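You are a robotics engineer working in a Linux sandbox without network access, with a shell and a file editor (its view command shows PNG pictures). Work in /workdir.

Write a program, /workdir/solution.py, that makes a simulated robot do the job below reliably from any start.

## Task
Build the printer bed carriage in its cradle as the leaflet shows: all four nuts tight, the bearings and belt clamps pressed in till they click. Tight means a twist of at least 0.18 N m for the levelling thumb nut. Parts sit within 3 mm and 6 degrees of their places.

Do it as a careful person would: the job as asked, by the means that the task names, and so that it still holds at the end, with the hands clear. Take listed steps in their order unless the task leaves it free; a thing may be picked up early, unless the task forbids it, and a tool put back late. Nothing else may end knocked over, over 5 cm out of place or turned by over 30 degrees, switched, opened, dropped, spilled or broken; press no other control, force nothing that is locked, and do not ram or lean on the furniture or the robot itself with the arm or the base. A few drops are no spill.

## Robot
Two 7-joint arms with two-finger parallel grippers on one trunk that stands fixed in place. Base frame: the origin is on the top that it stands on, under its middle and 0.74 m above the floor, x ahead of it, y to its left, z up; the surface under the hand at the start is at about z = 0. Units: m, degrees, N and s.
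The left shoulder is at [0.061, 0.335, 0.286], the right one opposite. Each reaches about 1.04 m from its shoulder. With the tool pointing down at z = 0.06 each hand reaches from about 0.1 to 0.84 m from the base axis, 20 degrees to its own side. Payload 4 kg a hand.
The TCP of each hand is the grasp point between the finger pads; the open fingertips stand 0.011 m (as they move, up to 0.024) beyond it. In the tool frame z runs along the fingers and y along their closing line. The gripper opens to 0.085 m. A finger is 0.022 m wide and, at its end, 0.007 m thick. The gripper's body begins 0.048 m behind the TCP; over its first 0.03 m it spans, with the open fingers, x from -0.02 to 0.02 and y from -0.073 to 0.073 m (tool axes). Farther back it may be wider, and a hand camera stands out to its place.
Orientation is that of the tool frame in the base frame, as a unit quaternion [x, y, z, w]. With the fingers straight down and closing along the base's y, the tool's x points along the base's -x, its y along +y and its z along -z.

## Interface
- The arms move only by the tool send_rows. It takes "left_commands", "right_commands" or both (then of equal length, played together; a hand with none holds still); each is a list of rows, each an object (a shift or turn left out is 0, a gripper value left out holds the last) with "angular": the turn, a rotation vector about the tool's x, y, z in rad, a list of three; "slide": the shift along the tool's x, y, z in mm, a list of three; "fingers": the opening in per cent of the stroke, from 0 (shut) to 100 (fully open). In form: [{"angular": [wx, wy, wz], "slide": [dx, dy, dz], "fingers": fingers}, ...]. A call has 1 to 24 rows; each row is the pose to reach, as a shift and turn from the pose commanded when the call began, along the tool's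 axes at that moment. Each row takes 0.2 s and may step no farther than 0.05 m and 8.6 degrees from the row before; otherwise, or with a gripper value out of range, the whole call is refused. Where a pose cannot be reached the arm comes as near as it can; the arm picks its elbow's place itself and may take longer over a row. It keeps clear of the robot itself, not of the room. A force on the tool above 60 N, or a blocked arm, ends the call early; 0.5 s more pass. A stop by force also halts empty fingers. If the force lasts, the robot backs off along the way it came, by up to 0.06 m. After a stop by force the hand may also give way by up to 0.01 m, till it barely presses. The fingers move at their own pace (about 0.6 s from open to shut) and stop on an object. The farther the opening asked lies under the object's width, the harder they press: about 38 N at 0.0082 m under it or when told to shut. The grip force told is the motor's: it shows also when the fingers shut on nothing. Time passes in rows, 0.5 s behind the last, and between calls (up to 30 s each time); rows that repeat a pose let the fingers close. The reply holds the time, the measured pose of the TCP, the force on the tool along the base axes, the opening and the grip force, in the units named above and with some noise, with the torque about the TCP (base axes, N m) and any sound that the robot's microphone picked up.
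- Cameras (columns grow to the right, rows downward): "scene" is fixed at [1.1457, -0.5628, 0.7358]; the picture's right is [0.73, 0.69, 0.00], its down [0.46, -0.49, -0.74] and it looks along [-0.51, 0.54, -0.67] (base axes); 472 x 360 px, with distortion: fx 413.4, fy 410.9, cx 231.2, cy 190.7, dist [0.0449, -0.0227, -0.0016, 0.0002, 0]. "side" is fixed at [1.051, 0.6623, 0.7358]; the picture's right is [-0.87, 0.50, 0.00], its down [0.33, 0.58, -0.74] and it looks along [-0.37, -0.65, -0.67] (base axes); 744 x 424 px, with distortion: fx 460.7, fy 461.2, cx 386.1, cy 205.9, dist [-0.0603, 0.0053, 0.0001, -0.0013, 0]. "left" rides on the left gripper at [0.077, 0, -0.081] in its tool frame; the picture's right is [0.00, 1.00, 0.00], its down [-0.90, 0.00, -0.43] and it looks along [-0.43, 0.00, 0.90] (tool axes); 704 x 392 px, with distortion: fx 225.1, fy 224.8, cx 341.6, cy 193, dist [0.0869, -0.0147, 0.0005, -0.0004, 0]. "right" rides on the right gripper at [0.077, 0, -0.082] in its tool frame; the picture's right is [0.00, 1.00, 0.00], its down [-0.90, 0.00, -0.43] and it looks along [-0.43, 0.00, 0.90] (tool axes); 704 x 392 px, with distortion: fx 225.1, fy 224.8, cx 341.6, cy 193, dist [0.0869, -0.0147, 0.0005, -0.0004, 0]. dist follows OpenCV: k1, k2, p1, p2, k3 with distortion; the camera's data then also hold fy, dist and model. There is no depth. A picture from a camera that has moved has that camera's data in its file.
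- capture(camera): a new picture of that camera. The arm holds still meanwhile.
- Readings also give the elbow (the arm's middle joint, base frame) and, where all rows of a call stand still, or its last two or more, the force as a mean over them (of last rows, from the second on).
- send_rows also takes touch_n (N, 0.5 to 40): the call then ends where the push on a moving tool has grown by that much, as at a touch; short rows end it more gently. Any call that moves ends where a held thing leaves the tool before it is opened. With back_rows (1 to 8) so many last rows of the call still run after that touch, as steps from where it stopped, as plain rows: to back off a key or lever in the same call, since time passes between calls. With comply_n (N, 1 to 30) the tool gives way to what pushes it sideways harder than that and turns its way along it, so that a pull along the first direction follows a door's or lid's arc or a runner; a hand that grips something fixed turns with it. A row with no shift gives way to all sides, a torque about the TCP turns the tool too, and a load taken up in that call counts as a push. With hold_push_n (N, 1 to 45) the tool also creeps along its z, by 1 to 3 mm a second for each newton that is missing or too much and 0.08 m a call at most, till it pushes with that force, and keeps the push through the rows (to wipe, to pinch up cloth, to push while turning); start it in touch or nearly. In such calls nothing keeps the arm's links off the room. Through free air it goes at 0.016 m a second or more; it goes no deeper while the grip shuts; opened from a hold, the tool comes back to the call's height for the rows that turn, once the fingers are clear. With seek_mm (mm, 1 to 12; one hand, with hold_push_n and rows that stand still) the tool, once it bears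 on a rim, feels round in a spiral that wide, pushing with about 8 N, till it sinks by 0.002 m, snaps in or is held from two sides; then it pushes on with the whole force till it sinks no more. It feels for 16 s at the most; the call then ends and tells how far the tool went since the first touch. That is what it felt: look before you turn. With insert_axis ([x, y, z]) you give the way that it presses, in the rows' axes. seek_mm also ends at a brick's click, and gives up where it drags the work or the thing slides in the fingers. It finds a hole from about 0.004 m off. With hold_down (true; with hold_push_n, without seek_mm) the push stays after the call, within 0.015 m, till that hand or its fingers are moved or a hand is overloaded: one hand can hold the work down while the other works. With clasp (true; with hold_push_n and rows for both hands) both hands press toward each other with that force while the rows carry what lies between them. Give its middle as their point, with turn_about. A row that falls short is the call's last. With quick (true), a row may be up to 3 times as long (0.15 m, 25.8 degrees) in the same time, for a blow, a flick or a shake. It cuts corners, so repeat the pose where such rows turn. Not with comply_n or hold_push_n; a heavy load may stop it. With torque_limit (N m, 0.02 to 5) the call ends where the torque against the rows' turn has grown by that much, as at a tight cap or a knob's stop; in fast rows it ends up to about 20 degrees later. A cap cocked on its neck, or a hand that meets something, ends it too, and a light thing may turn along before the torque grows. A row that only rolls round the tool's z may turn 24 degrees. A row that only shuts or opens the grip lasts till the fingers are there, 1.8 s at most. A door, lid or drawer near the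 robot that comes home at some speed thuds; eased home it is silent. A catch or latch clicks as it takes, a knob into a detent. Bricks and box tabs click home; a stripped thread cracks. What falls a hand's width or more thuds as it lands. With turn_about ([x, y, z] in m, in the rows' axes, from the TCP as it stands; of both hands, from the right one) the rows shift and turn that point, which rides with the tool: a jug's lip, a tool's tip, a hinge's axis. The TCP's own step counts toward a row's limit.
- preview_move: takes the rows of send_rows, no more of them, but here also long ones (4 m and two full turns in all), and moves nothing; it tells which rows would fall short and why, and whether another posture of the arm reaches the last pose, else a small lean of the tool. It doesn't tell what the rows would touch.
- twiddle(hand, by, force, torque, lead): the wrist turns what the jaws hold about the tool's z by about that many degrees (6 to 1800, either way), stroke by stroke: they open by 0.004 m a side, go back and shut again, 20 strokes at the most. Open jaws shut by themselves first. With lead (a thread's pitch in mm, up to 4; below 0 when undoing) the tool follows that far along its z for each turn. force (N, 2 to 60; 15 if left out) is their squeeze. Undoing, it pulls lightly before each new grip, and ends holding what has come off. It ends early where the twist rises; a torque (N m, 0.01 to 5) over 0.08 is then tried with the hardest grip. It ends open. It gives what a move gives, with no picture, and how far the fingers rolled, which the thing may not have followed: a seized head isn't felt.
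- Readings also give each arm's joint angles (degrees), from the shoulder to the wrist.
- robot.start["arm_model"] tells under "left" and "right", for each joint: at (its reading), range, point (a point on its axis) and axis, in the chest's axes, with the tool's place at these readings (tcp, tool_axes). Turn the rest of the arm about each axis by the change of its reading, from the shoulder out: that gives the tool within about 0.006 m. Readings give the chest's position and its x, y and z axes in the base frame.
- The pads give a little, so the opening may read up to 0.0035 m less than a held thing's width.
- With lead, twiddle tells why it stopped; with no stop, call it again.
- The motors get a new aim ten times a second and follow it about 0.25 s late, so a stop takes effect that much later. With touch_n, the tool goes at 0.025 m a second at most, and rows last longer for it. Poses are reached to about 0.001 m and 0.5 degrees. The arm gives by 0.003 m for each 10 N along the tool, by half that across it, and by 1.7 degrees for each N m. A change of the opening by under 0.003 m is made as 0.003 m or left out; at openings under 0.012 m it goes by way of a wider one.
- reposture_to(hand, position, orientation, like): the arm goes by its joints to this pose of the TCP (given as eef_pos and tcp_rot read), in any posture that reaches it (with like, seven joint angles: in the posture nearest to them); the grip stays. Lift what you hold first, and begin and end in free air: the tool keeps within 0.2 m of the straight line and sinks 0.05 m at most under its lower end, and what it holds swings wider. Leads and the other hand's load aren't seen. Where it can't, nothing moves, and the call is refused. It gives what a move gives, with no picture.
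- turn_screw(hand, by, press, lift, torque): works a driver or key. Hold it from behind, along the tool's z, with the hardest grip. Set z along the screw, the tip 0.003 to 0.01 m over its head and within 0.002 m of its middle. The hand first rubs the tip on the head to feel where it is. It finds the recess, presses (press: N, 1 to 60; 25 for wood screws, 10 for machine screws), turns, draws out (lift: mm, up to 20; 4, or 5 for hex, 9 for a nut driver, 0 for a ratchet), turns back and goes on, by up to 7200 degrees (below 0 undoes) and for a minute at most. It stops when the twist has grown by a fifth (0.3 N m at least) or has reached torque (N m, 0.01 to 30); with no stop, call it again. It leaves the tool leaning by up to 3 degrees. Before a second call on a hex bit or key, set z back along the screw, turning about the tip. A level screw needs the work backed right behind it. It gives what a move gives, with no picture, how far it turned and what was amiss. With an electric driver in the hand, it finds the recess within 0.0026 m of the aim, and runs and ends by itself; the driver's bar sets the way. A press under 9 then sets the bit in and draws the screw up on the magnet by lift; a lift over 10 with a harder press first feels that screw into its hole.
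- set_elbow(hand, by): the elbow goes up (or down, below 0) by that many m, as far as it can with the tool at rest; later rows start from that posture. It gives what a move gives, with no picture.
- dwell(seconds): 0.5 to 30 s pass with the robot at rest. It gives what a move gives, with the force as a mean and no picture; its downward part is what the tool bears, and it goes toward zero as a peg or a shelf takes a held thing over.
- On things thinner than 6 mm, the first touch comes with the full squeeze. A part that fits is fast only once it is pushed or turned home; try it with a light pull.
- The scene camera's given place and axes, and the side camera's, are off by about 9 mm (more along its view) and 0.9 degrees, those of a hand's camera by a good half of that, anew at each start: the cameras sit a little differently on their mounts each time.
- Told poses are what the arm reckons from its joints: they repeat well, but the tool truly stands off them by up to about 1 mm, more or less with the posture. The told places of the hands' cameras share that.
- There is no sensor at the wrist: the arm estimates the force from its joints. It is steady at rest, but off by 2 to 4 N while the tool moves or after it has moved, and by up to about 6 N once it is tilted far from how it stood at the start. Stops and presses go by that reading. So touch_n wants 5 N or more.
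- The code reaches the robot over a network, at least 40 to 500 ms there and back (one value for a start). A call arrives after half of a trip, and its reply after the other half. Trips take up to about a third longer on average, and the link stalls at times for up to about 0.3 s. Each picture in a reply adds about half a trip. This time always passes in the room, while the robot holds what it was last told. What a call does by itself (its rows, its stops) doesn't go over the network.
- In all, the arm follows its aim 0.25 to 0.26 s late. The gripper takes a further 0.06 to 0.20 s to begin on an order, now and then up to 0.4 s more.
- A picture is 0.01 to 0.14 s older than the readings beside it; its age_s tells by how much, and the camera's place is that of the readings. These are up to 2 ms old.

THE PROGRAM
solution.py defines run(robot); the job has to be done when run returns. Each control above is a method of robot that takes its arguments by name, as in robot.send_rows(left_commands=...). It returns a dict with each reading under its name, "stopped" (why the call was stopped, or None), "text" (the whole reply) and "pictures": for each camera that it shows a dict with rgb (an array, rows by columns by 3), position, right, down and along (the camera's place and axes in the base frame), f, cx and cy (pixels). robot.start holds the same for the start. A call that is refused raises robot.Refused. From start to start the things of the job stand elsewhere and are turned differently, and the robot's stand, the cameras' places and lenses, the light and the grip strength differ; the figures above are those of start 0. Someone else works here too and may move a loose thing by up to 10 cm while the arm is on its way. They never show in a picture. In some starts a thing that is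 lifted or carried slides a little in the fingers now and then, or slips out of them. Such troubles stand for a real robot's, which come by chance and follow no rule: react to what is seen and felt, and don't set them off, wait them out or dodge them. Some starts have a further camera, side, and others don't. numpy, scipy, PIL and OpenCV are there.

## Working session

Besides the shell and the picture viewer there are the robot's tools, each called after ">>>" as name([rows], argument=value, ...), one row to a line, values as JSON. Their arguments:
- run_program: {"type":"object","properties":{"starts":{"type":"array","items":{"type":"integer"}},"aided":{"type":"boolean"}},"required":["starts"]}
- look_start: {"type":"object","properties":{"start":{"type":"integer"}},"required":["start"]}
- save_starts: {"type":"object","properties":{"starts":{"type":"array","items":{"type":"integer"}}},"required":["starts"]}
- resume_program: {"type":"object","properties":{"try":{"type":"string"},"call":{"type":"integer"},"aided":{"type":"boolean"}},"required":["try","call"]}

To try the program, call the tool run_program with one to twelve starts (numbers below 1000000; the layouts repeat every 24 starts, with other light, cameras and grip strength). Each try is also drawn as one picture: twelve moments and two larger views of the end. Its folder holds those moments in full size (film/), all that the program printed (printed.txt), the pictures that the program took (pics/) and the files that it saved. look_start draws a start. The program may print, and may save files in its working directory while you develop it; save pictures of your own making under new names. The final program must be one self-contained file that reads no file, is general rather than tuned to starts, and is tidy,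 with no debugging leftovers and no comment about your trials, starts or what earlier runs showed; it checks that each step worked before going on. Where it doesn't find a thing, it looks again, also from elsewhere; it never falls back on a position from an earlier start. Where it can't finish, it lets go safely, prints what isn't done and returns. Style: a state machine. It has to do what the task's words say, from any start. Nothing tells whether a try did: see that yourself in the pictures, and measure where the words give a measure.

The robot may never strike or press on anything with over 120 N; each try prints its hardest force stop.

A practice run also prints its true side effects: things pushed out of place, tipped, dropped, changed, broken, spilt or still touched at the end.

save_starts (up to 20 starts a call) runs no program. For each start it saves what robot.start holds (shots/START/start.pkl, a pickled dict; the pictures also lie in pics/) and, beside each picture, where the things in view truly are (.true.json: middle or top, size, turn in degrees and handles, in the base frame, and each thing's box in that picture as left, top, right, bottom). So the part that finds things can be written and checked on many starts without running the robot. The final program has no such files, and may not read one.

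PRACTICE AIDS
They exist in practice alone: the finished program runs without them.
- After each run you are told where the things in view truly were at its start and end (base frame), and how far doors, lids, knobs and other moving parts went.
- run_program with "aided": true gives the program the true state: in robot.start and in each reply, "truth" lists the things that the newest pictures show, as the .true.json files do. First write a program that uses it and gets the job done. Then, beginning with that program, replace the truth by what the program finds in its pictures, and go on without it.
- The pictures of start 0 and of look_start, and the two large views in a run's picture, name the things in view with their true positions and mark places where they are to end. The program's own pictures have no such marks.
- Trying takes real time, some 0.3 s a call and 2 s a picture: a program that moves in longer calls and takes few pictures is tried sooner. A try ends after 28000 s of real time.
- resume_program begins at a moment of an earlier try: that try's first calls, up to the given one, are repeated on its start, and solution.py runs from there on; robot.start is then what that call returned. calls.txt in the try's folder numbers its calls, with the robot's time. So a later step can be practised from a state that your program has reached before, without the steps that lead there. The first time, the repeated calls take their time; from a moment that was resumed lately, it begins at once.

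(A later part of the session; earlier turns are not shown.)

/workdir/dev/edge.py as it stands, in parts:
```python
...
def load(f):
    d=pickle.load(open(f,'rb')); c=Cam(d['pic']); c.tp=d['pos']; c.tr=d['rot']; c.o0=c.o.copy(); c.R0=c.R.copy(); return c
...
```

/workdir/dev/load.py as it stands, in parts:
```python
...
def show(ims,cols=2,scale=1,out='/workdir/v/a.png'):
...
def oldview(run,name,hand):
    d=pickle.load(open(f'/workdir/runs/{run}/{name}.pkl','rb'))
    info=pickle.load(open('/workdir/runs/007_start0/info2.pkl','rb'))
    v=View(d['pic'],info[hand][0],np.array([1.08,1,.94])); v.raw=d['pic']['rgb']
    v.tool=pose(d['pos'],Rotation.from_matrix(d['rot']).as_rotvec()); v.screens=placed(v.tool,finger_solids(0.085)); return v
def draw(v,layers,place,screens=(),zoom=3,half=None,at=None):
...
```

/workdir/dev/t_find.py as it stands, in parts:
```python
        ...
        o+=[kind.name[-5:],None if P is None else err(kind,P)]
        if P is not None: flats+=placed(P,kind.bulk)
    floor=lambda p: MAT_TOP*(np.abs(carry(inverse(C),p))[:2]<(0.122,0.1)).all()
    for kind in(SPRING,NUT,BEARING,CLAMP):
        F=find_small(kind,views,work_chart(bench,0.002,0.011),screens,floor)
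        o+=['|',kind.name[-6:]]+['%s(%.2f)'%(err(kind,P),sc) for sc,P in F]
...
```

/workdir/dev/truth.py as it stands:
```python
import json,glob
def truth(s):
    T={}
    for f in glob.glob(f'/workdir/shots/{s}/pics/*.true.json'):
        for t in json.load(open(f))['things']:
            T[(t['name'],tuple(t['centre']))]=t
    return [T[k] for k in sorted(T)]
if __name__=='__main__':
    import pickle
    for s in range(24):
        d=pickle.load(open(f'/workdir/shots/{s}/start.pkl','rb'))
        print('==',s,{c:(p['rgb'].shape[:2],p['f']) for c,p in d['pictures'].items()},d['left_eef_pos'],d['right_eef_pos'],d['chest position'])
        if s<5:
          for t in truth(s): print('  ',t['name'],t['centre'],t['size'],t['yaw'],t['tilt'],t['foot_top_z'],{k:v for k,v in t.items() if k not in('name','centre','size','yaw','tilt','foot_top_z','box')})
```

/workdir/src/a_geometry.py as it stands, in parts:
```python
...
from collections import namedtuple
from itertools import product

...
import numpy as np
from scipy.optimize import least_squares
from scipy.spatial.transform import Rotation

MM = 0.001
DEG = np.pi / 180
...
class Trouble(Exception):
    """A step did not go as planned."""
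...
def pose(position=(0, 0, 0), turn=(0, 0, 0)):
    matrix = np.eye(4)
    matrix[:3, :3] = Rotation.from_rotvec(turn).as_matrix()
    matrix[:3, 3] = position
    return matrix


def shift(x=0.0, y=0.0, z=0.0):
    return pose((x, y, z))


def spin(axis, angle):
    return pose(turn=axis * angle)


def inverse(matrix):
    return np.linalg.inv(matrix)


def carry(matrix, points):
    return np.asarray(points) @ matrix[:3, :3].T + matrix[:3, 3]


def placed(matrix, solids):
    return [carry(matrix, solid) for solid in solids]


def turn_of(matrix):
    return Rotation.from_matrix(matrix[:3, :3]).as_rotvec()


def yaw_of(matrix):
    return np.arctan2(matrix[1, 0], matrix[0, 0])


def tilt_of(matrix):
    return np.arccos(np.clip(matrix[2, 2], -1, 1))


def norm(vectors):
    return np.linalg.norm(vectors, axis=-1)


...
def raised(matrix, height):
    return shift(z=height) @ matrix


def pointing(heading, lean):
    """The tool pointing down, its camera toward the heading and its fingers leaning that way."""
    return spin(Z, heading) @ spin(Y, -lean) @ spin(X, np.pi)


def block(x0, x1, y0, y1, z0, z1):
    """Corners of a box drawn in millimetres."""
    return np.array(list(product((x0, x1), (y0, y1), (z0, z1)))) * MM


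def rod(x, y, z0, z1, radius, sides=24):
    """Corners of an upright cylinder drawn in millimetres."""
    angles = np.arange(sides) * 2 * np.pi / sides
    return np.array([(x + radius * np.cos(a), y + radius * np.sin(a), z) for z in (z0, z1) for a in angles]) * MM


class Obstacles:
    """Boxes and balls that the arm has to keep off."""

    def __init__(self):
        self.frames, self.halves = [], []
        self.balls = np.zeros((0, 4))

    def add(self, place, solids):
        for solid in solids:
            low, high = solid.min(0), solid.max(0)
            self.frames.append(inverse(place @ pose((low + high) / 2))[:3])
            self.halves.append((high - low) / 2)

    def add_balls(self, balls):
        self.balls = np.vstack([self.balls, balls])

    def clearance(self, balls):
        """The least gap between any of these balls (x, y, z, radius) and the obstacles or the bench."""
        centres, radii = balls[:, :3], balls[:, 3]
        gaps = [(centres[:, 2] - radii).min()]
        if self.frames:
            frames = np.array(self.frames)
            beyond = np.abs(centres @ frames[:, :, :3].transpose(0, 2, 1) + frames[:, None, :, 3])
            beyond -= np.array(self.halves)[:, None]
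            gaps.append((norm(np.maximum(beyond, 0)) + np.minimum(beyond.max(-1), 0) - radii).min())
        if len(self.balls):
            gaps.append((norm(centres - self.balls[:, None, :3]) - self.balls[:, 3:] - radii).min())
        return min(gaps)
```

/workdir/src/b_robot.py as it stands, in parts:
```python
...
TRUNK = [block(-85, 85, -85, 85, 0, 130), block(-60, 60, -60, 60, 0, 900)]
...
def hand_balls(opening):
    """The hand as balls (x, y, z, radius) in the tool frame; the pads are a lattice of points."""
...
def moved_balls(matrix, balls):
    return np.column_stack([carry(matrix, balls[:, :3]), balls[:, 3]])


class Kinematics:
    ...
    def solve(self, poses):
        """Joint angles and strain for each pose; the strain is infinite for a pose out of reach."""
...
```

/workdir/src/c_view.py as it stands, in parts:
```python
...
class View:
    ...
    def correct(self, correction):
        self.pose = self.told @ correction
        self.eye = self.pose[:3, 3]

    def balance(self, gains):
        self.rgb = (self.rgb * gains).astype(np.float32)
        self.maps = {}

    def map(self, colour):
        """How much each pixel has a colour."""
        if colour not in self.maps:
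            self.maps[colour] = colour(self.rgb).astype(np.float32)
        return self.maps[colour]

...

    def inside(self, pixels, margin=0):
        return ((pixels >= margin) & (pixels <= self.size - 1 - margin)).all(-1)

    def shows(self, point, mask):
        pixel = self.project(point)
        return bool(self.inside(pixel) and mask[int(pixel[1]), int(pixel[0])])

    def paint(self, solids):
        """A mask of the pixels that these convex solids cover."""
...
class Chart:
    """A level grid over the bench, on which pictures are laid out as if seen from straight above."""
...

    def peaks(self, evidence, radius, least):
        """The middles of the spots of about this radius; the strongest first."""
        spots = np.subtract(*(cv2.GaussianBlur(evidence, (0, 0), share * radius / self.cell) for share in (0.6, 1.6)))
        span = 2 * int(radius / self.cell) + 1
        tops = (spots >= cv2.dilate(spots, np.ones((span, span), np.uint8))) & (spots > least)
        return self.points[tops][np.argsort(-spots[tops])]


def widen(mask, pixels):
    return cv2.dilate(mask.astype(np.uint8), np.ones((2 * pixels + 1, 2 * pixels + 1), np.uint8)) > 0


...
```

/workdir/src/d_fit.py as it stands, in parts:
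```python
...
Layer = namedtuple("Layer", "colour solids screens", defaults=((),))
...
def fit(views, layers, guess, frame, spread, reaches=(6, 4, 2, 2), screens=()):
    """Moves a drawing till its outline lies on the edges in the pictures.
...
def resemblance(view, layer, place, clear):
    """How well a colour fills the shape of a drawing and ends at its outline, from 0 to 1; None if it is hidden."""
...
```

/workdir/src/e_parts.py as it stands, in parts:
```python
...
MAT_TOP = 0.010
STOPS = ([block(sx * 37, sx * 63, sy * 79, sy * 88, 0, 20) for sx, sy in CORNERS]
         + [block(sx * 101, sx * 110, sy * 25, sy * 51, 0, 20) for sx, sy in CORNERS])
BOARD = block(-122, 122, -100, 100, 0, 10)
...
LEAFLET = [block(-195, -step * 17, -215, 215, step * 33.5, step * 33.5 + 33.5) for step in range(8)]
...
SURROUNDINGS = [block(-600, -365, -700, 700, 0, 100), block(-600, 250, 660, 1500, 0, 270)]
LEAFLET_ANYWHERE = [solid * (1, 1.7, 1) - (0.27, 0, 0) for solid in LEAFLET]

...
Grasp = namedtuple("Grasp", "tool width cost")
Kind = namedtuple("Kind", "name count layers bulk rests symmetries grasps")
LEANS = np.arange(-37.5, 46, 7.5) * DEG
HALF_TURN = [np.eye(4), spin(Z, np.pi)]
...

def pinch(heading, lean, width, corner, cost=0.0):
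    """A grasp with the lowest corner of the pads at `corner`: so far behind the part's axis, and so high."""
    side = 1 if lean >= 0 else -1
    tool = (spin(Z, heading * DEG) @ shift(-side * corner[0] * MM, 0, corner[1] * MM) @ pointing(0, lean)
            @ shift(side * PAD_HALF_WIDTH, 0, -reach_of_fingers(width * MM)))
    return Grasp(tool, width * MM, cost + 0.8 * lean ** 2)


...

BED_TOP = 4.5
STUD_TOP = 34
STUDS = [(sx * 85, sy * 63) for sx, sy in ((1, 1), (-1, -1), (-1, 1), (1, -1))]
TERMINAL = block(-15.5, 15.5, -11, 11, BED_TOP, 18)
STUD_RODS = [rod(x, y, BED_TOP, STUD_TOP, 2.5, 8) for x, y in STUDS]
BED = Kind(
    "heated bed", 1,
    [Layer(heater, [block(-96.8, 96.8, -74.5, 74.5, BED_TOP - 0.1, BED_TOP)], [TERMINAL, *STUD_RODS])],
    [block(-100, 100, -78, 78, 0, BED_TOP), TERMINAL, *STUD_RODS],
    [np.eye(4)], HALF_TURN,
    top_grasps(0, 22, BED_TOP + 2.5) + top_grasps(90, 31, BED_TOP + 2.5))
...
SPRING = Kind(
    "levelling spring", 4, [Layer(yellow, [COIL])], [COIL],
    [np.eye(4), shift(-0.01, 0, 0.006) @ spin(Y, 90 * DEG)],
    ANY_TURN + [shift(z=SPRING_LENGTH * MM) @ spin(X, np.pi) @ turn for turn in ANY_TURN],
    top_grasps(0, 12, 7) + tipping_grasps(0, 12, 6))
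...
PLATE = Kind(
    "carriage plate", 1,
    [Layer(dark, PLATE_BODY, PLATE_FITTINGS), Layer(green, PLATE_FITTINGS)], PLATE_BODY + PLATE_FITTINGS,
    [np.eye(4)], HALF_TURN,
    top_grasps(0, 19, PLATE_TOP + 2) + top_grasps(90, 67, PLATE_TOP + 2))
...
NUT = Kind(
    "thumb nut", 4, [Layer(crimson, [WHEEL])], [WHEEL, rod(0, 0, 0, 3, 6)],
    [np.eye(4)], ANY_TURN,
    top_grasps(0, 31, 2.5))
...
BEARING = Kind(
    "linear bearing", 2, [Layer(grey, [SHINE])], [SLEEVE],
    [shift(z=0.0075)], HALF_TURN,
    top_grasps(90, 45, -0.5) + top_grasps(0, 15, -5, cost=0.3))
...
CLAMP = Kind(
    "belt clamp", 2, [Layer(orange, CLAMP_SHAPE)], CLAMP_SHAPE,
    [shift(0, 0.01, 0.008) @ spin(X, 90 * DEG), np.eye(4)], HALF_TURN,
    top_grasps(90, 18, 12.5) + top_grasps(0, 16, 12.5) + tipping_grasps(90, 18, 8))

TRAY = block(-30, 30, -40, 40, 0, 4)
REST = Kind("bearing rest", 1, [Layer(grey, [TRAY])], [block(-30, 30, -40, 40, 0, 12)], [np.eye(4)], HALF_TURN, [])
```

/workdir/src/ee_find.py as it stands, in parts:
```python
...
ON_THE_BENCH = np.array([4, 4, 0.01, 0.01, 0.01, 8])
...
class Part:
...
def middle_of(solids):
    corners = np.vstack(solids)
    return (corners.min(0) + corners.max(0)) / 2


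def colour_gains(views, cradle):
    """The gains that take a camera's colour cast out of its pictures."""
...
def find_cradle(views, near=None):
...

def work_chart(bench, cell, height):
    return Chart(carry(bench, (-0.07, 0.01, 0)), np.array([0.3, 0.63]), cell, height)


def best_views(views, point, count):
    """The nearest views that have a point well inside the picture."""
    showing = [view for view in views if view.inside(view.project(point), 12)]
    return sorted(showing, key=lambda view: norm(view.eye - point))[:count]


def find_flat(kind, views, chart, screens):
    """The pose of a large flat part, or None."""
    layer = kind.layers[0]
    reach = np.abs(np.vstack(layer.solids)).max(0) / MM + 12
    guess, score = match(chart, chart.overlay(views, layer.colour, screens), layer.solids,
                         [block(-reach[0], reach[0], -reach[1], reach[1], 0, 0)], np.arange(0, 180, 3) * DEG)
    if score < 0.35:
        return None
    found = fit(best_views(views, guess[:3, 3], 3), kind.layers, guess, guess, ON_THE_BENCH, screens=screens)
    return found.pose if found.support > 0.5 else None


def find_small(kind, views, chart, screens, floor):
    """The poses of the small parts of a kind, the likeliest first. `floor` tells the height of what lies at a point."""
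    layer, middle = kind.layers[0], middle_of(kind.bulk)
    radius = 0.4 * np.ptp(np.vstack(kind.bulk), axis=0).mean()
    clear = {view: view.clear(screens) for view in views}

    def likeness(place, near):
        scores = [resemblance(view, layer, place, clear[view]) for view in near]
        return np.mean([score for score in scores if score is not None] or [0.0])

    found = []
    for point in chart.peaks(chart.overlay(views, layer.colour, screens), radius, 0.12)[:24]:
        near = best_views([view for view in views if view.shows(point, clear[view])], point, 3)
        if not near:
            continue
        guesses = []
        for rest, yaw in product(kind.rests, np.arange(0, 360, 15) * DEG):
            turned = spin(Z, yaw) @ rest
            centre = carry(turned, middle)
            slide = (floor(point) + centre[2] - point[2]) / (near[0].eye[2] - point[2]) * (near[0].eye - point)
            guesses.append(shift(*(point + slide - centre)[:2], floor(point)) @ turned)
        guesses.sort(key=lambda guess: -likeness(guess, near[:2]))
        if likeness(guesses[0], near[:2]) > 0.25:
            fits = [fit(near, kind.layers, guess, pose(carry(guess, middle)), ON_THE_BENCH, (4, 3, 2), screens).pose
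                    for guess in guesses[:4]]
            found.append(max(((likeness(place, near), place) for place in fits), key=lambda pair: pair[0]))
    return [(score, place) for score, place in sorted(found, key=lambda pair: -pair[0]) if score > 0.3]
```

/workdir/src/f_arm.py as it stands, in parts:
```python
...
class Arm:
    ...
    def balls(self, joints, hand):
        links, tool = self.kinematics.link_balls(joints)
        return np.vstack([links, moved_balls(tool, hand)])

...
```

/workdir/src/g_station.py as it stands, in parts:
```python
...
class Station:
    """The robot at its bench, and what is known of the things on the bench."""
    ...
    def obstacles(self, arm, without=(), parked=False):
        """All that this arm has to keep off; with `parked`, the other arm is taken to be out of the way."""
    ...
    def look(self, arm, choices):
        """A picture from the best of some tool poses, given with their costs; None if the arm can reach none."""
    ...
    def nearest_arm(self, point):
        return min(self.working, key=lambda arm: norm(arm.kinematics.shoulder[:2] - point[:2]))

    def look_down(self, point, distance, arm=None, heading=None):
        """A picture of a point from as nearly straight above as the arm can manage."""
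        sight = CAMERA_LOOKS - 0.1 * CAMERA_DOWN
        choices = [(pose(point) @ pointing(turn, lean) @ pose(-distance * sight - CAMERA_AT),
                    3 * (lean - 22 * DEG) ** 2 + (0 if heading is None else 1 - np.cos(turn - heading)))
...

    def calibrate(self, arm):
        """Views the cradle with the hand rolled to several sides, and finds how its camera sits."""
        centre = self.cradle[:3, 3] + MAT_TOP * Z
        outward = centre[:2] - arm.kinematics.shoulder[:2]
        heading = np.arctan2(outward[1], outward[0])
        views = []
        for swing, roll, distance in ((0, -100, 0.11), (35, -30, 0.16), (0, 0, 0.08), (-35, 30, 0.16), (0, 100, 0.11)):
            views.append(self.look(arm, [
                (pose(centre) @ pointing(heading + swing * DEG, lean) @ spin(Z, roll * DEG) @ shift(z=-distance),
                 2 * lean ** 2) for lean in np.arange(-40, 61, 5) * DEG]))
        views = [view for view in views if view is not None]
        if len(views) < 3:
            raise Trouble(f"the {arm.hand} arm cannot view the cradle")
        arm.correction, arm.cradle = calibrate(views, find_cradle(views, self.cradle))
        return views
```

```bash
cd /workdir && python3 - <<'E'
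p='/workdir/src/c_view.py'; s=open(p).read()
a=s.index('\n    def peaks'); b=s.index('\n\ndef widen')
s=s[:a]+s[b:]
s=s.replace('''    def inside(self''','''    def meet(self, pixel, height):
        """Where the sight line through a pixel comes down to a height."""
        lens = np.array([(self.focal[0], 0, self.centre[0]), (0, self.focal[1], self.centre[1]), (0, 0, 1)])
        sight = self.pose[:3, :3] @ np.append(cv2.undistortPoints(np.array([[pixel]], float), lens, self.distortion), 1)
        return self.eye + sight * (height - self.eye[2]) / min(sight[2], -0.001)

    def inside(self''')
open(p,'w').write(s)
p='/workdir/src/ee_find.py'; s=open(p).read()
a=s.index('def find_small')
s=s[:a]+'''def spots(kind, view, clear, floor):
    """The pixels in the middle of the spots that have the colour and the size of a small part."""
    layer = kind.layers[0]
    _, _, stats, pixels = cv2.connectedComponentsWithStats(((view.map(layer.colour) > 0.5) & clear).astype(np.uint8))
    for area, pixel in zip(stats[1:, cv2.CC_STAT_AREA], pixels[1:]):
        point = view.meet(pixel, 0.01)
        if area > 20 and floor(point) is not None:
            if 0.35 < area / max(view.paint(placed(shift(*point[:2]) @ kind.rests[0], layer.solids)).sum(), 1) < 2.8:
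                yield point, pixel


def find_small(kind, views, screens, floor):
    """The poses of the small parts of a kind with their scores, the likeliest first.

    `floor` tells the height of what lies at a point, or None where no part is looked for.
    """
    layer, middle = kind.layers[0], np.vstack(kind.layers[0].solids).mean(0)
    clear = {view: view.clear(screens) for view in views}

    def likeness(place, near):
        scores = [resemblance(view, layer, place, clear[view]) for view in near]
        return np.mean([score for score in scores if score is not None] or [0.0])

    sightings = [(view, point, pixel) for view in views for point, pixel in spots(kind, view, clear[view], floor)]
    found = []
    for view, point, pixel in sorted(sightings, key=lambda sighting: norm(sighting[0].eye - sighting[1])):
        if any(score > 0.75 and norm((carry(place, middle) - point)[:2]) < 0.016 for score, place in found):
            continue
        near = [view, *best_views([other for other in views if other is not view and other.shows(point, clear[other])],
                                  point, 2)]
        guesses = []
        for rest, yaw in product(kind.rests, np.arange(0, 360, 15) * DEG):
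            turned = shift(z=floor(point)) @ spin(Z, yaw) @ rest
            centre = carry(turned, middle)
            guesses.append(pose(view.meet(pixel, centre[2]) - centre) @ turned)
        guesses.sort(key=lambda guess: -likeness(guess, near[:2]))
        if likeness(guesses[0], near[:2]) > 0.3:
            fits = [fit(near, kind.layers, guess, pose(carry(guess, middle)), ON_THE_BENCH, (4, 3, 2), screens).pose
                    for guess in guesses[:6]]
            found.append(max(((likeness(place, near), place) for place in fits), key=lambda pair: pair[0]))
    distinct = []
    for score, place in sorted(found, key=lambda pair: -pair[0]):
        if score > 0.45 and all(norm(carry(place, middle) - carry(other, middle)) > 0.014 for _, other in distinct):
            distinct.append((score, place))
    return distinct
'''
s=s.replace("found.support > 0.5 else","found.support > 0.4 else")
open(p,'w').write(s)
p='/workdir/src/e_parts.py'; s=open(p).read()
s=s.replace("TRAY = block(-30, 30, -40, 40, 0, 4)","TRAY = block(-30, 30, -40, 40, 5.9, 6)")
open(p,'w').write(s)
s=open('dev/t_find.py').read()
s=s.replace("floor=lambda p: MAT_TOP*(np.abs(carry(inverse(C),p))[:2]<(0.122,0.1)).all()","floor=lambda p: MAT_TOP*(np.abs(carry(inverse(C),p))[:2]<(0.122,0.1)).all() if (np.abs(carry(inverse(bench),p)[:2]-(-.08,0))<(.29,.62)).all() else None")
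s=s.replace("find_small(kind,views,work_chart(bench,0.002,0.011),screens,floor)","find_small(kind,views,screens+(flats+placed(C,STOPS) if kind is BEARING else []),floor)")
s=s.replace("        if P is not None: flats","        if kind is REST and P is not None: o.append('z%.1f'%(1e3*fit(best_views(views,P[:3,3],3),kind.layers,P,P,np.array([4,4,4,.01,.01,4])).pose[2,3]))\n        if P is not None: flats")
open('dev/t_find.py','w').write(s)
E
cd dev; python3 t_find.py
```

```text
0 leaf (-5, -1, 1) d bed 2/0° plate 2/0°  rest 3/0° z2.2 | spring 2(0.87) 1(0.87) 3(0.86) 3(0.78) | mb nut 2(0.93) 2(0.92) 2(0.92) 2(0.90) | earing 1/0°(0.90) 2/-1°(0.86) |  clamp 2/4°(0.86) 1/-1°(0.84) 5s
7 leaf (-3, -4, 0) d bed 2/0° plate 1/0°  rest 1/0° z1.5 | spring 1(0.87) 1(0.84) 1(0.84) 2(0.81) | mb nut 0(0.84) 0(0.84) 0(0.80) 0(0.80) | earing 2/1°(0.85) 2/2°(0.85) |  clamp 1/1°(0.90) 1/100°(0.84) 4s
1 leaf (-6, -1, -1) d bed 2/0° plate 1/-1°  rest 3/0° z2.2 | spring 2(0.88) 2(0.82) 2(0.78) 1(0.72) | mb nut 2(0.85) 2(0.84) 2(0.84) 2(0.83) | earing 1/-1°(0.85) 1/-1°(0.82) |  clamp 1/1°(0.91) 2/-4°(0.90) 5s
10 leaf (-4, 2, 1) d bed 1/-1° plate 2/0°  rest 1/0° z1.6 | spring 2(0.86) 2(0.83) 1(0.82) 0(0.80) | mb nut 2(0.80) 2(0.80) 1(0.78) 2(0.77) | earing 1/-4°(0.83) 0/1°(0.80) |  clamp 1/-2°(0.87) 2/2°(0.75) 5s
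12 leaf (-3, 4, 0) d bed 0/0° plate 0/0°  rest 2/0° z2.1 | spring 1(0.89) 1(0.86) 0(0.84) 1(0.83) | mb nut 1(0.85) 1(0.85) 1(0.84) 1(0.81) | earing 1/0°(0.88) 1/-1°(0.81) |  clamp 1/1°(0.91) 2/2°(0.82) 4s
15 leaf (-7, 0, 0) d bed 1/1° plate 2/1°  rest 1/0° z1.8 | spring 1(0.89) 0(0.86) 1(0.85) 1(0.84) | mb nut 1(0.90) 2(0.89) 1(0.86) 2(0.85) | earing 63/1°(0.90) 1/0°(0.85) |  clamp 1/-1°(0.90) 3/-179°(0.84) 6s
19 leaf (-6, 2, 0) d bed 2/0° plate 0/0°  rest 2/0° z2.1 | spring 1(0.87) 1(0.85) 2(0.85) 2(0.83) | mb nut 2(0.87) 3(0.85) 2(0.85) 1(0.85) | earing 0/0°(0.76) 1/-1°(0.76) |  clamp 1/1°(0.86) 2/-115°(0.82) 5s
21 leaf (-4, -3, 0) d bed 1/0° plate 1/0°  rest 1/0° z1.1 | spring 1(0.88) 2(0.88) 1(0.85) 2(0.81) | mb nut 0(0.84) 0(0.83) 0(0.81) 0(0.80) | earing 2/-1°(0.91) 1/0°(0.86) |  clamp 1/1°(0.92) 1/2°(0.89) 4s
22 leaf (-5, 1, 0) d bed 2/0° plate 1/0°  rest 2/-1° z1.4 | spring 1(0.89) 1(0.87) 1(0.85) 1(0.81) | mb nut 2(0.87) 1(0.86) 2(0.86) 2(0.85) | earing 1/1°(0.77) 5/-11°(0.62) |  clamp 2/-5°(0.89) 1/0°(0.76) 5s
5 leaf (-4, 2, 0) d bed 2/0° plate 1/0°  rest 2/0° z2.7 | spring 2(0.91) 1(0.87) 2(0.82) 1(0.77) | mb nut 1(0.88) 2(0.88) 0(0.87) 1(0.86) | earing 1/1°(0.87) 2/0°(0.82) |  clamp 0/0°(0.89) 1/-99°T(0.81) 310/95°(0.51) 4s
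6 leaf (-8, 3, 0) d bed 2/-1° plate 1/0°  rest 2/0° z1.8 | spring 2(0.91) 1(0.88) 3(0.87) 2(0.79) | mb nut 1(0.85) 1(0.85) 1(0.83) 2(0.80) | earing 1/0°(0.87) 1/-1°(0.85) |  clamp 1/2°(0.89) 1/-7°(0.88) 5s
9 leaf (-5, 2, 0) d bed 2/1° plate 1/0°  rest ? z1.6 | spring 1(0.90) 1(0.87) 1(0.86) 2(0.85) | mb nut 1(0.92) 2(0.88) 2(0.85) 2(0.84) | earing 1/2°(0.88) 1/-3°(0.78) |  clamp 1/2°(0.85) 4/114°T(0.78) 5s
```

```bash
cd /workdir && sed -i 's/TRAY = block(-30, 30, -40, 40, 5.9, 6)/TRAY = block(-30, 30, -40, 40, 7.9, 8)/' src/e_parts.py && cd dev && python3 - <<'E'
from load import *
ims=[]
FREE=np.array([4,4,4,3,3,4])
V=[oldview('005_start0',f'plate{k}','left') for k in(2,3,4)]
P=shift(0.686,0.357)@spin(Z,1*DEG)
def pr(n,f): print(n,(f.pose[:3,3]*1e3).round(2),(turn_of(f.pose)/DEG).round(2),'%.2f'%f.support,f.count)
F=fit(V,PLATE.layers,P,P,FREE); pr('all',F)
for L,n in zip(PLATE.layers,('dark','green')): pr(n,fit(V,[L],F.pose,F.pose,FREE))
for v in V:
    pr('one',fit([v],PLATE.layers,F.pose,F.pose,ON_THE_BENCH))
ims=[draw(v,PLATE.layers,F.pose,zoom=3,half=(150,110)) for v in V[:2]]
B=[oldview('006_start0',f'b{k}','right') for k in range(5)]
P=shift(0.744,-0.25)@spin(Z,92*DEG)
F=fit(B,BED.layers,P,P,FREE); pr('bed',F)
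for v in B: pr('one',fit([v],BED.layers,F.pose,F.pose,ON_THE_BENCH))
ims+=[draw(v,BED.layers+[Layer(pale,[TERMINAL,*STUD_RODS])],F.pose,zoom=3,half=(150,110)) for v in (B[0],B[3])]
show(ims,2,1)
E
```

```text
all [685.71 356.29   0.16] [0.14 0.11 0.47] 0.78 1765
dark [685.54 356.04   0.71] [ 0.57 -0.    0.49] 0.77 952
green [685.6  356.39  -0.18] [-0.07  0.56  0.48] 0.78 818
one [685.78 356.69   0.16] [0.14 0.11 0.55] 0.87 643
one [685.63 356.35   0.17] [0.14 0.11 0.61] 0.81 542
one [685.63 355.94   0.16] [0.14 0.11 0.5 ] 0.85 733
bed [ 744.29 -249.91   -0.64] [-0.23 -0.17 91.64] 0.92 1123
one [ 744.24 -250.31   -0.64] [-0.23 -0.17 91.54] 0.96 235
one [ 744.12 -250.52   -0.65] [-0.23 -0.17 91.59] 0.84 201
one [ 744.46 -250.06   -0.64] [-0.23 -0.17 91.66] 0.97 257
one [ 744.23 -249.44   -0.64] [-0.23 -0.17 91.69] 0.93 250
one [ 744.35 -249.77   -0.64] [-0.23 -0.17 91.64] 0.93 193
```

View /workdir/v/a.png

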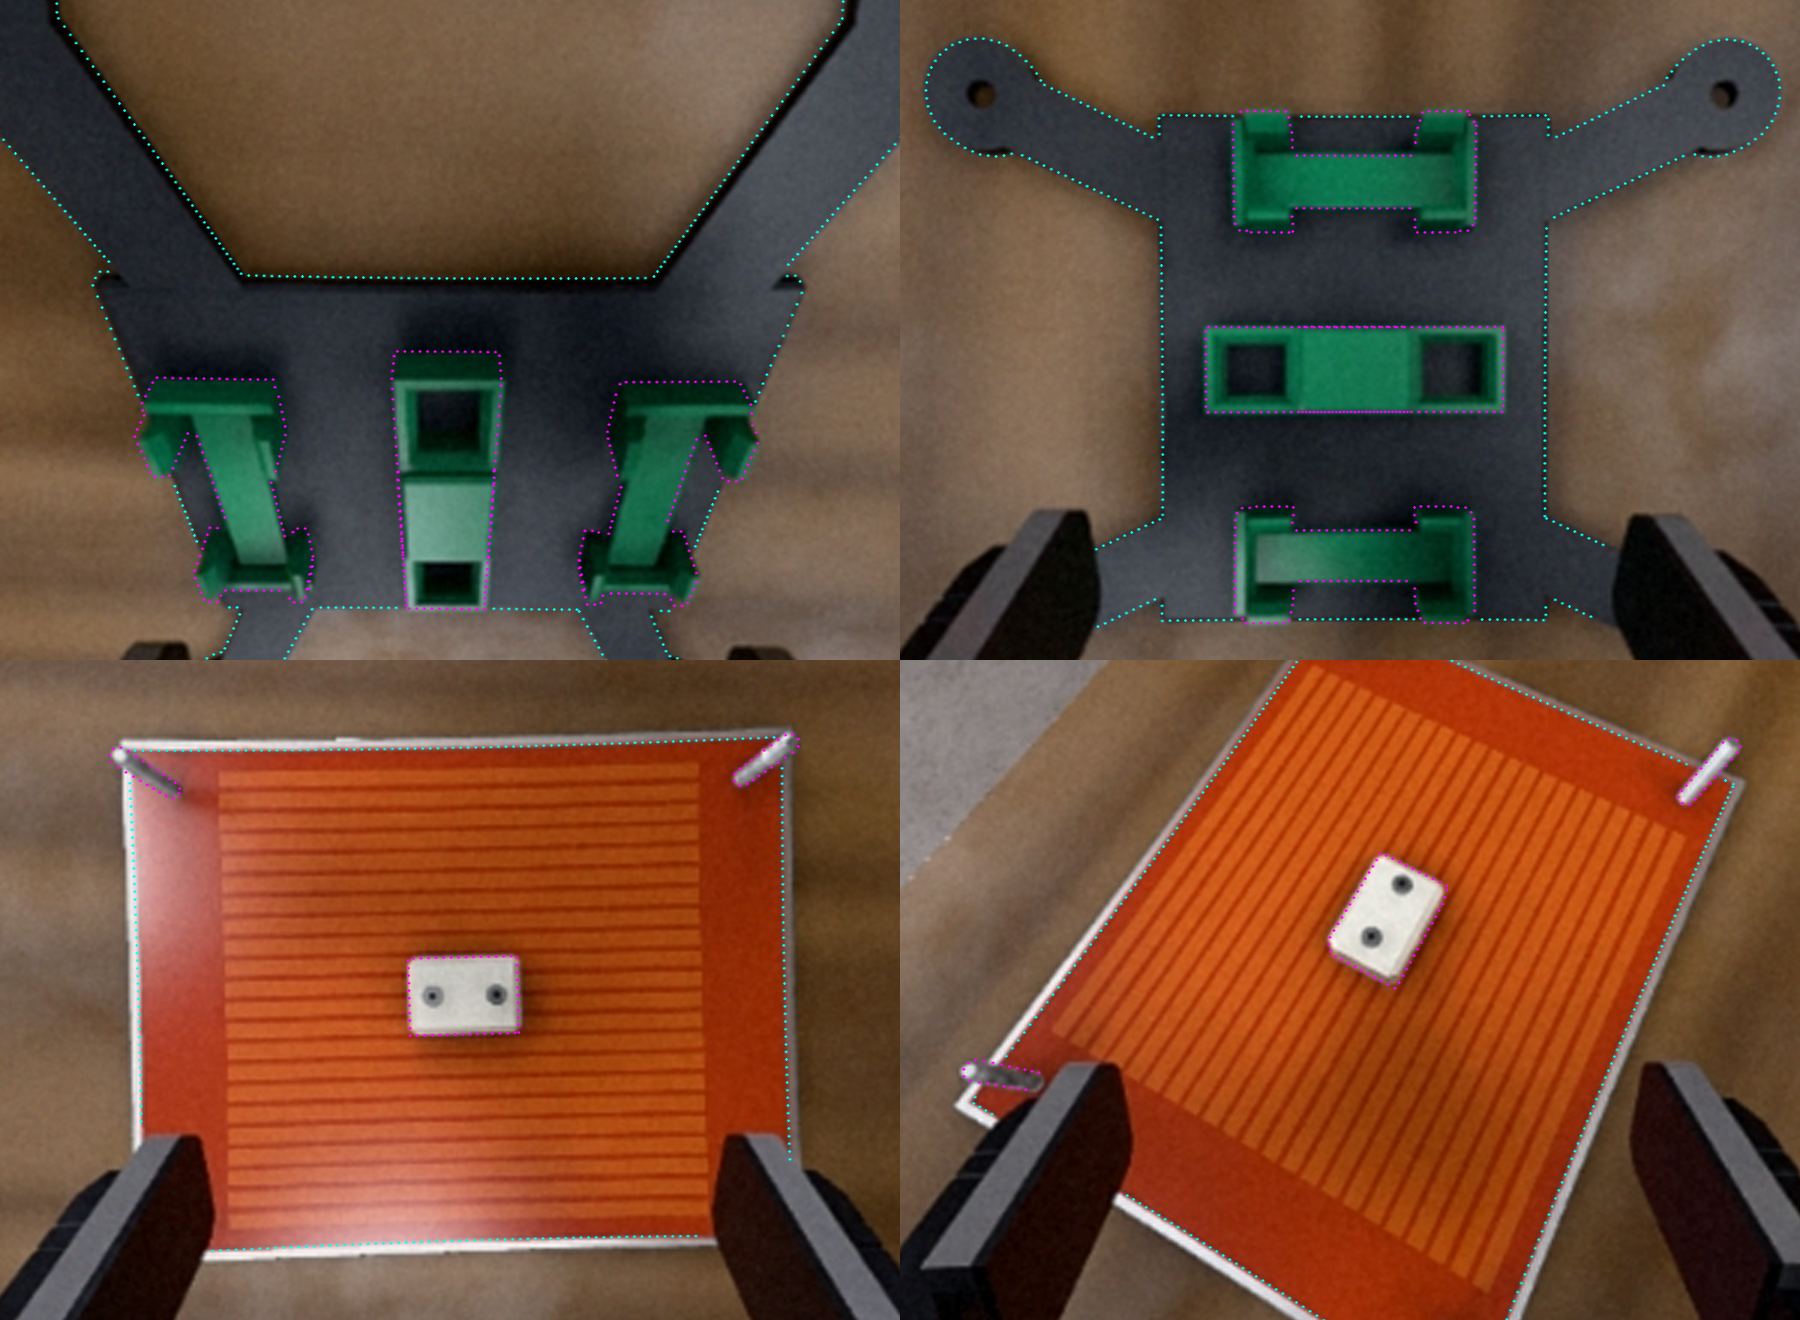

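```bash
cd /workdir && python3 - <<'E'
p='/workdir/src/e_parts.py'; s=open(p).read()
s=s.replace("BED_TOP = 4.5","BED_TOP = 4")
open(p,'w').write(s)
p='/workdir/src/a_geometry.py'; s=open(p).read()
a=s.index("    def clearance(self, balls):")
s=s[:a]+'''    def gaps(self, balls):
        """For each of these balls (x, y, z, radius), the gap to the nearest obstacle."""
        centres = balls[:, :3]
        frames = np.array(self.frames)
        beyond = np.abs(centres @ frames[:, :, :3].transpose(0, 2, 1) + frames[:, None, :, 3])
        beyond -= np.array(self.halves)[:, None]
        to_boxes = norm(np.maximum(beyond, 0)) + np.minimum(beyond.max(-1), 0)
        to_balls = norm(centres - self.balls[:, None, :3]) - self.balls[:, 3:]
        return np.vstack([to_boxes, to_balls]).min(0) - balls[:, 3]

    def clearance(self, balls):
        """The least gap between any of these balls and the obstacles or the bench."""
        return min(self.gaps(balls).min(), (balls[:, 2] - balls[:, 3]).min())
'''
s=s.replace("from scipy.optimize import least_squares\n","from scipy.optimize import least_squares\nfrom scipy.sparse.csgraph import dijkstra\n")
s=s.replace('''class Obstacles:''','''def covers(place, solids, point, margin=0.0):
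    """Whether a point lies over or under the outline box of some solids."""
    corners, local = np.vstack(solids)[:, :2], carry(inverse(place), point)[:2]
    return bool((local >= corners.min(0) - margin).all() and (local <= corners.max(0) + margin).all())


class Obstacles:''')
open(p,'w').write(s)

p='/workdir/src/g_station.py'; s=open(p).read()
a=s.index("    def calibrate(self, arm):")
s=s[:a]+'''    def view_cradle(self, arm):
        """Pictures of the cradle with the hand rolled to several sides."""
        centre = self.cradle[:3, 3] + MAT_TOP * Z
        outward = centre[:2] - arm.kinematics.shoulder[:2]
        views = []
        for swing, roll, distance in ((0, -100, 0.11), (30, -30, 0.15), (0, 0, 0.08), (-30, 30, 0.15), (0, 100, 0.11)):
            heading = np.arctan2(outward[1], outward[0]) + swing * DEG
            views.append(self.look(arm, [
                (pose(centre) @ pointing(heading, lean) @ spin(Z, roll * DEG) @ shift(z=-distance), 2 * lean ** 2)
                for lean in np.arange(-40, 61, 5) * DEG]))
        return [view for view in views if view is not None]

    def view_bench(self, arm, points, distance):
        """Pictures of those points of the bench that lie on this arm's side."""
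        points = [point for point in carry(self.bench, points) if self.nearest_arm(point) is arm]
        views = [self.look_down(point, distance, arm, yaw_of(self.bench)) for point in points]
        return [view for view in views if view is not None]

    def calibrate(self, arm):
        """Finds how an arm's camera sits and tints; gives the pictures that this took."""
        near = self.view_cradle(arm)
        far = self.view_bench(arm, OVERVIEW, 0.33)
        if len(near) < 3:
            raise Trouble(f"the {arm.hand} arm cannot view the cradle")
        arm.correction, arm.cradle = calibrate(near + far, find_cradle(near, self.cradle))
        arm.gains = colour_gains(near, arm.cradle)
        for view in near + far:
            view.correct(arm.correction)
            view.balance(arm.gains)
        self.set_cradle(arm.cradle)
        return far + near[1::2]

    def set_cradle(self, cradle):
        self.cradle = cradle
        self.bench = max((cradle @ spin(Z, side * 90 * DEG) for side in (1, -1)), key=lambda frame: frame[0, 0])

    # ------------------------------------------------------------ keeping track of the parts

    def of_kind(self, kind):
        return [part for part in self.parts if part.kind is kind]

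    def floor(self, point):
        """The height of what a loose part would lie on at a point; None outside the workplace."""
        if not covers(self.bench, [WORKPLACE], point):
            return None
        beds = [bed.pose[2, 3] + BED_TOP * MM for bed in self.of_kind(BED) if covers(bed.pose, BED.bulk, point)]
        return max([MAT_TOP if covers(self.cradle, [BOARD], point) else 0.0, *beds])

    def screens(self, kind):
        """What may hide a part of this kind in a picture, or look like it."""
        solids = [*TRUNK, *(rod(*arm.kinematics.shoulder[:2] / MM, 0, 340, 50, 12) for arm in self.arms)]
        if self.leaflet is not None:
            solids += placed(self.leaflet, LEAFLET)
        if kind in (BEARING, REST):
            solids += placed(self.cradle, STOPS)
            solids += [solid for part in self.parts if part.kind in FLAT and part.kind is not kind
                       for solid in part.solids]
        return solids + [solid for part in self.of_kind(kind) if part.fitted for solid in part.solids]

    def search(self, kind, views):
        """The loose parts of a kind that these pictures show, the likeliest first."""
        if kind in FLAT:
            places = [find_flat(kind, views, work_chart(self.bench), self.screens(kind))]
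        else:
            places = [place for _, place in find_small(kind, views, self.screens(kind), self.floor)]
        return [Part(kind, place) for place in places if place is not None]

    def take_stock(self, views, kinds):
        """Lists the loose parts of these kinds anew."""
        for kind in kinds:
            fitted = [part for part in self.of_kind(kind) if part.fitted]
            found = self.search(kind, views)[:kind.count - len(fitted)] if len(fitted) < kind.count else []
            self.parts = [part for part in self.parts if part.kind is not kind] + fitted + found
'''
open(p,'w').write(s)
p='/workdir/src/ee_find.py'; s=open(p).read()
s=s.replace('''def work_chart(bench, cell, height):
    return Chart(carry(bench, (-0.07, 0.01, 0)), np.array([0.3, 0.63]), cell, height)''','''def work_chart(bench):
    return Chart(carry(bench, middle_of([WORKPLACE])), np.ptp(WORKPLACE, axis=0)[:2] / 2 + 0.04, 0.003, 0.004)''')
open(p,'w').write(s)
p='/workdir/src/e_parts.py'; s=open(p).read()
s=s.replace('''LEAFLET_ANYWHERE =''','''WORKPLACE = block(-370, 210, -620, 640, 0, 0)
OVERVIEW = [(0.03, 0.3, 0), (-0.18, 0.3, 0), (0.03, -0.3, 0), (-0.18, -0.3, 0)]
LEAFLET_ANYWHERE =''')
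s=s.replace('''Kind = namedtuple("Kind", "name count layers bulk rests symmetries grasps")
''','')
s=s.replace('''

def pinch(''','''

@dataclass(eq=False)
class Kind:
    """A sort of part: how it looks, the room it takes, the ways it can lie, and how it may be held."""
    name: str
    count: int
    layers: list
    bulk: list
    rests: list
    symmetries: list
    grasps: list


def pinch(''',1)
s+='''
FLAT = (BED, PLATE, REST)
SMALL = (SPRING, NUT, BEARING, CLAMP)
'''
open(p,'w').write(s)
p='/workdir/src/a_geometry.py'; s=open(p).read()
s=s.replace("from itertools import product","from dataclasses import dataclass\nfrom itertools import product")
open(p,'w').write(s)
E
cat > src/h_plan.py <<'E'
# ---------------------------------------------------------------- planning how a part gets to its place

JAW_GAP = 0.004
Move = namedtuple("Move", "arm grasp start end goal cost")


def over(tool):
    """The pose from which the hand looks at a part before taking it."""
    return raised(tool, 0.022) @ shift(z=-0.025)


def free_spots(station, part):
    """Some well spread places on the bare bench where a part can be set down and taken anew."""
    grid = carry(station.bench, [(x, y, 0.01) for x in np.arange(-0.28, 0.11, 0.02)
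                                 for y in np.arange(-0.42, 0.43, 0.02)])
    radius = norm(np.vstack(part.kind.bulk) - middle_of(part.kind.bulk)).max()
    room = station.obstacles(None, [part], parked=True)
    gaps = room.gaps(np.column_stack([grid, np.full(len(grid), radius)]))
    stretch = sum(np.abs(norm(grid[:, :2] - arm.kinematics.shoulder[:2]) - 0.48) for arm in station.working)
    spots = []
    for index in np.argsort(0.1 * stretch - np.minimum(gaps, 0.08)):
        if gaps[index] > 0.022 and all(norm(grid[index] - spot) > 0.11 for spot in spots):
            spots.append(grid[index])
    return [shift(*spot[:2]) for spot in spots[:6]]


def plan_move(station, part, goals, final_arms):
    """The first move of the cheapest chain of moves that takes a part to one of the goals.

    Between moves the part is set down on a free spot, in any way that it can lie. In the graph of the search,
    each place of the part is joined to each hold (an arm and a grasp) that works there.
    """
    kind = part.kind
    stages = [spot @ spin(Z, yaw) @ rest for spot in free_spots(station, part) for rest in kind.rests
              for yaw in np.arange(0, 360, 20 if len(kind.symmetries) < 4 or tilt_of(rest) > 0.1 else 360) * DEG]
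    places = np.array([part.pose, *goals, *stages])
    holds = list(product(station.working, kind.grasps))
    rooms = {arm: station.obstacles(arm, [part], parked=True) for arm in station.working}
    hands = [hand_balls(grasp.width + 2 * JAW_GAP) for _, grasp in holds]

    tools = places[:, None, None] @ np.array(kind.symmetries) @ np.array([grasp.tool for _, grasp in holds])[:, None]
    costs = np.full(tools.shape[:3], np.inf)
    for index, (arm, grasp) in enumerate(holds):
        heights = tools[:, index, :, 2] @ np.column_stack([hands[index][:, :3], np.ones(len(hands[index]))]).T
        above = (heights - hands[index][:, 3]).min(-1) > 0.5 * MM
        if arm not in final_arms:
            above[1:1 + len(goals)] = False
        if above.any():
            strains = [arm.kinematics.solve(raised(tools[:, index][above], lift))[1] for lift in (0.0, 0.04)]
            costs[:, index][above] = 0.7 + grasp.cost + np.maximum(*strains)

    def works(place, hold, turn):
        arm, tool = holds[hold][0], tools[place, hold, turn]
        return all(arm.fits(step, rooms[arm], hands[hold], 0.5 * MM) for step in (tool, raised(tool, 0.012), over(tool)))

    checked = set()
    for _ in range(600):
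        graph = np.zeros((len(places) + len(holds),) * 2)
        graph[:len(places), len(places):] = np.nan_to_num(costs.min(2), posinf=0)
        totals, before = dijkstra(graph, directed=False, indices=0, return_predecessors=True)
        goal = int(np.argmin(totals[1:1 + len(goals)]))
        if np.isinf(totals[1 + goal]):
            break
        chain = [1 + goal]
        while chain[0] != 0:
            chain.insert(0, before[chain[0]])
        links = [(min(pair), max(pair) - len(places)) for pair in zip(chain, chain[1:])]
        links = [(*link, int(costs[link].argmin())) for link in links]
        for link in set(links) - checked:
            while np.isfinite(costs[link]) and not works(*link):
                costs[link] = np.inf
                link = (*link[:2], int(costs[link[:2]].argmin()))
            checked.add(link)
        if all(np.isfinite(costs[link]) for link in links):
            arm, grasp = holds[links[0][1]]
            return Move(arm, grasp, tools[links[0]], tools[links[1]], goal if len(links) == 2 else None,
                        totals[1 + goal])
    raise Trouble(f"no hand can take the {kind.name} to its place")
E
cd dev && cat > t_plan.py <<'E'
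from load import *
NAME={'heated bed':BED,'levelling spring':SPRING,'levelling thumb nut':NUT,'belt clamp':CLAMP,'carriage plate':PLATE,'bearing rest':REST,'linear bearing':BEARING}
cr=pickle.load(open('cradles.pkl','rb'))
def world(s):
    d=pickle.load(open(f'/workdir/shots/{s}/start.pkl','rb'))
    class R: start=d
    st=Station(R); st.set_cradle(shift(*cr[s][:2])@spin(Z,90*DEG))
    st.working=[a for a in st.arms if norm(a.kinematics.shoulder[:2]-st.cradle[:2,3])<0.88]
    for t in truth(s):
        if t['name']=='leaflet':
            a=np.radians(t['yaw']-90); st.leaflet=shift(*t['centre'][:2])@spin(Z,a)@shift(0.0965-0.005)
        elif t['name'] in NAME:
            k=NAME[t['name']]; P=spin(Z,t['yaw']*DEG)@k.rests[0]; c=carry(P,middle_of(k.bulk))
            st.parts.append(Part(k,shift(*(t['centre'][:2]-c[:2]),t['foot_top_z'][0] if k is BEARING else 0)@P))
    return st
def describe(m):
    a=m.arm; f=lambda T:'%d'%round(np.degrees(np.arctan2(T[2,0],-T[2,2])))
    return '%s%s w%d %s>%s %.1f'%(a.hand[0],'*' if m.goal is None else '',m.grasp.width*1e3,f(m.start),f(m.end),m.cost)
def do(st,part,goals,arms,o):
    for _ in range(4):
        try: m=plan_move(st,part,goals,arms)
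        except Trouble as e: o.append('FAIL'); part.pose=goals[0]; return 0
        o.append(describe(m)); part.pose=m.end@inverse(m.start)@part.pose
        if m.goal is not None: part.fitted=True; return m.goal
    o.append('LOOP'); return 0
if __name__=='__main__':
  for k in (BED,PLATE):
    room=Obstacles(); room.add(np.eye(4),k.bulk); room.add_balls(np.array([[9,9,9,0.]]))
    print(k.name,[round(room.clearance(moved_balls(g.tool,hand_balls(g.width+2*JAW_GAP)))*1e3,1) for g in k.grasps])
  for s in (map(int,sys.argv[1:]) if sys.argv[1:] else range(24)):
    st=world(s); o=[]; t0=time.time()
    for b in st.of_kind(BEARING):
        if covers(st.cradle,[BOARD],b.middle,0.02):
            o.append('OUT'); do(st,b,[sp@spin(Z,y)@BEARING.rests[0] for sp in free_spots(st,b) for y in (0,1.57)],st.working,o)
    B=raised(st.cradle,MAT_TOP); o.append('BED'); do(st,st.of_kind(BED)[0],[B],st.working,o)
    o.append('SPR'); goals=[B@shift(x*MM,y*MM,BED_TOP*MM) for x,y in STUDS]
    for p in st.of_kind(SPRING): goals.pop(do(st,p,goals,st.working,o))
    P=raised(B,0.024); o.append('PLA'); do(st,st.of_kind(PLATE)[0],[P],st.working,o)
    o.append('NUT'); goals=[B@shift(x*MM,y*MM,STUD_TOP*MM) for x,y in STUDS]
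    for g in sorted(goals,key=lambda g:g[1,3]):
        arm=st.nearest_arm(g[:3,3]); p=min([p for p in st.of_kind(NUT) if not p.fitted],key=lambda p:norm(p.middle-arm.kinematics.shoulder))
        do(st,p,[g],[arm],o); p.pose=raised(g,-0.006); p.fitted=True
    o.append('BEA'); goals=[P@shift(0,y*MM,14.5*MM) for y in(44,-44)]
    for p in st.of_kind(BEARING): goals.pop(do(st,p,goals,st.working,o))
    o.append('CLA'); goals=[P@shift(x*MM,0,4*MM) for x in(23,-23)]
    for p in st.of_kind(CLAMP): goals.pop(do(st,p,goals,st.working,o))
    print(s,' | '.join(o),'%.0fs'%(time.time()-t0),flush=True)
E
python3 t_plan.py 0 7 9 1
```

```text
heated bed [np.float64(3.0), np.float64(3.0), np.float64(3.0), np.float64(3.1), np.float64(3.1), np.float64(3.1), np.float64(3.1), np.float64(3.1), np.float64(3.0), np.float64(3.0), np.float64(3.0), np.float64(2.9), np.float64(3.2), np.float64(3.3), np.float64(3.3), np.float64(3.4), np.float64(3.4), np.float64(3.4), np.float64(3.4), np.float64(3.4), np.float64(3.3), np.float64(3.3), np.float64(3.2), np.float64(3.1)]
carriage plate [np.float64(2.4), np.float64(2.4), np.float64(2.4), np.float64(2.4), np.float64(2.5), np.float64(2.5), np.float64(2.5), np.float64(2.4), np.float64(2.4), np.float64(2.4), np.float64(2.4), np.float64(2.3), np.float64(4.0), np.float64(4.0), np.float64(4.0), np.float64(4.0), np.float64(4.0), np.float64(4.0), np.float64(4.0), np.float64(4.0), np.float64(4.0), np.float64(4.0), np.float64(4.0), np.float64(3.8)]
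0 BED | r w31 15>15 1.5 | SPR | r w12 0>0 1.4 | l w12 0>0 1.4 | r w12 15>15 1.5 | l w12 7>7 1.4 | PLA | l w67 7>7 1.4 | NUT | r w31 15>15 1.6 | r w31 0>0 1.4 | l w31 7>7 1.5 | l w31 0>0 1.4 | BEA | l w45 0>0 1.4 | r w45 -30>-30 2.1 | CLA | r* w18 -40>50 4.3 | l w18 7>7 1.4 | FAIL 2s
7 OUT | r w45 -7>-7 1.4 | BED | r w31 -7>-7 1.5 | SPR | r w12 -22>-22 1.6 | r w12 0>0 1.4 | r w12 -7>-7 1.4 | r w12 -7>-7 1.4 | PLA | r w67 -15>-15 1.5 | NUT | r w31 -38>-38 2.2 | r w31 -38>-38 2.1 | r w31 -15>-15 1.6 | r w31 -15>-15 1.6 | BEA | r w45 -7>-7 1.4 | r w45 -7>-7 1.4 | CLA | FAIL | FAIL 1s
9 BED | r* w22 7>7 3.1 | r w31 22>22 1.6 | SPR | l w12 0>0 1.4 | r w12 7>7 1.4 | l w12 15>15 1.5 | r w12 22>22 1.6 | PLA | l w67 7>7 1.4 | NUT | r w31 22>22 1.6 | r w31 15>15 1.5 | l w31 15>15 1.5 | l w31 0>0 1.4 | BEA | l w45 0>0 1.4 | r w45 45>45 2.5 | CLA | FAIL | l* w18 -25>65 6.9 | l w18 22>22 1.7 2s
1 OUT | r w45 0>0 1.4 | BED | r w31 7>7 1.6 | SPR | r w12 -7>-7 1.4 | r w12 7>7 1.4 | r w12 15>15 1.5 | r w12 22>22 1.7 | PLA | l w67 22>22 1.7 | NUT | r w31 15>15 1.5 | r w31 0>0 1.4 | l w31 22>22 1.6 | l w31 7>7 1.4 | BEA | r w45 7>7 1.4 | r w45 15>15 1.6 | CLA | l* w18 50>-40 3.9 | r w18 8>7 1.4 | l* w18 60>-30 4.0 | r w18 15>15 1.5 2s
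```

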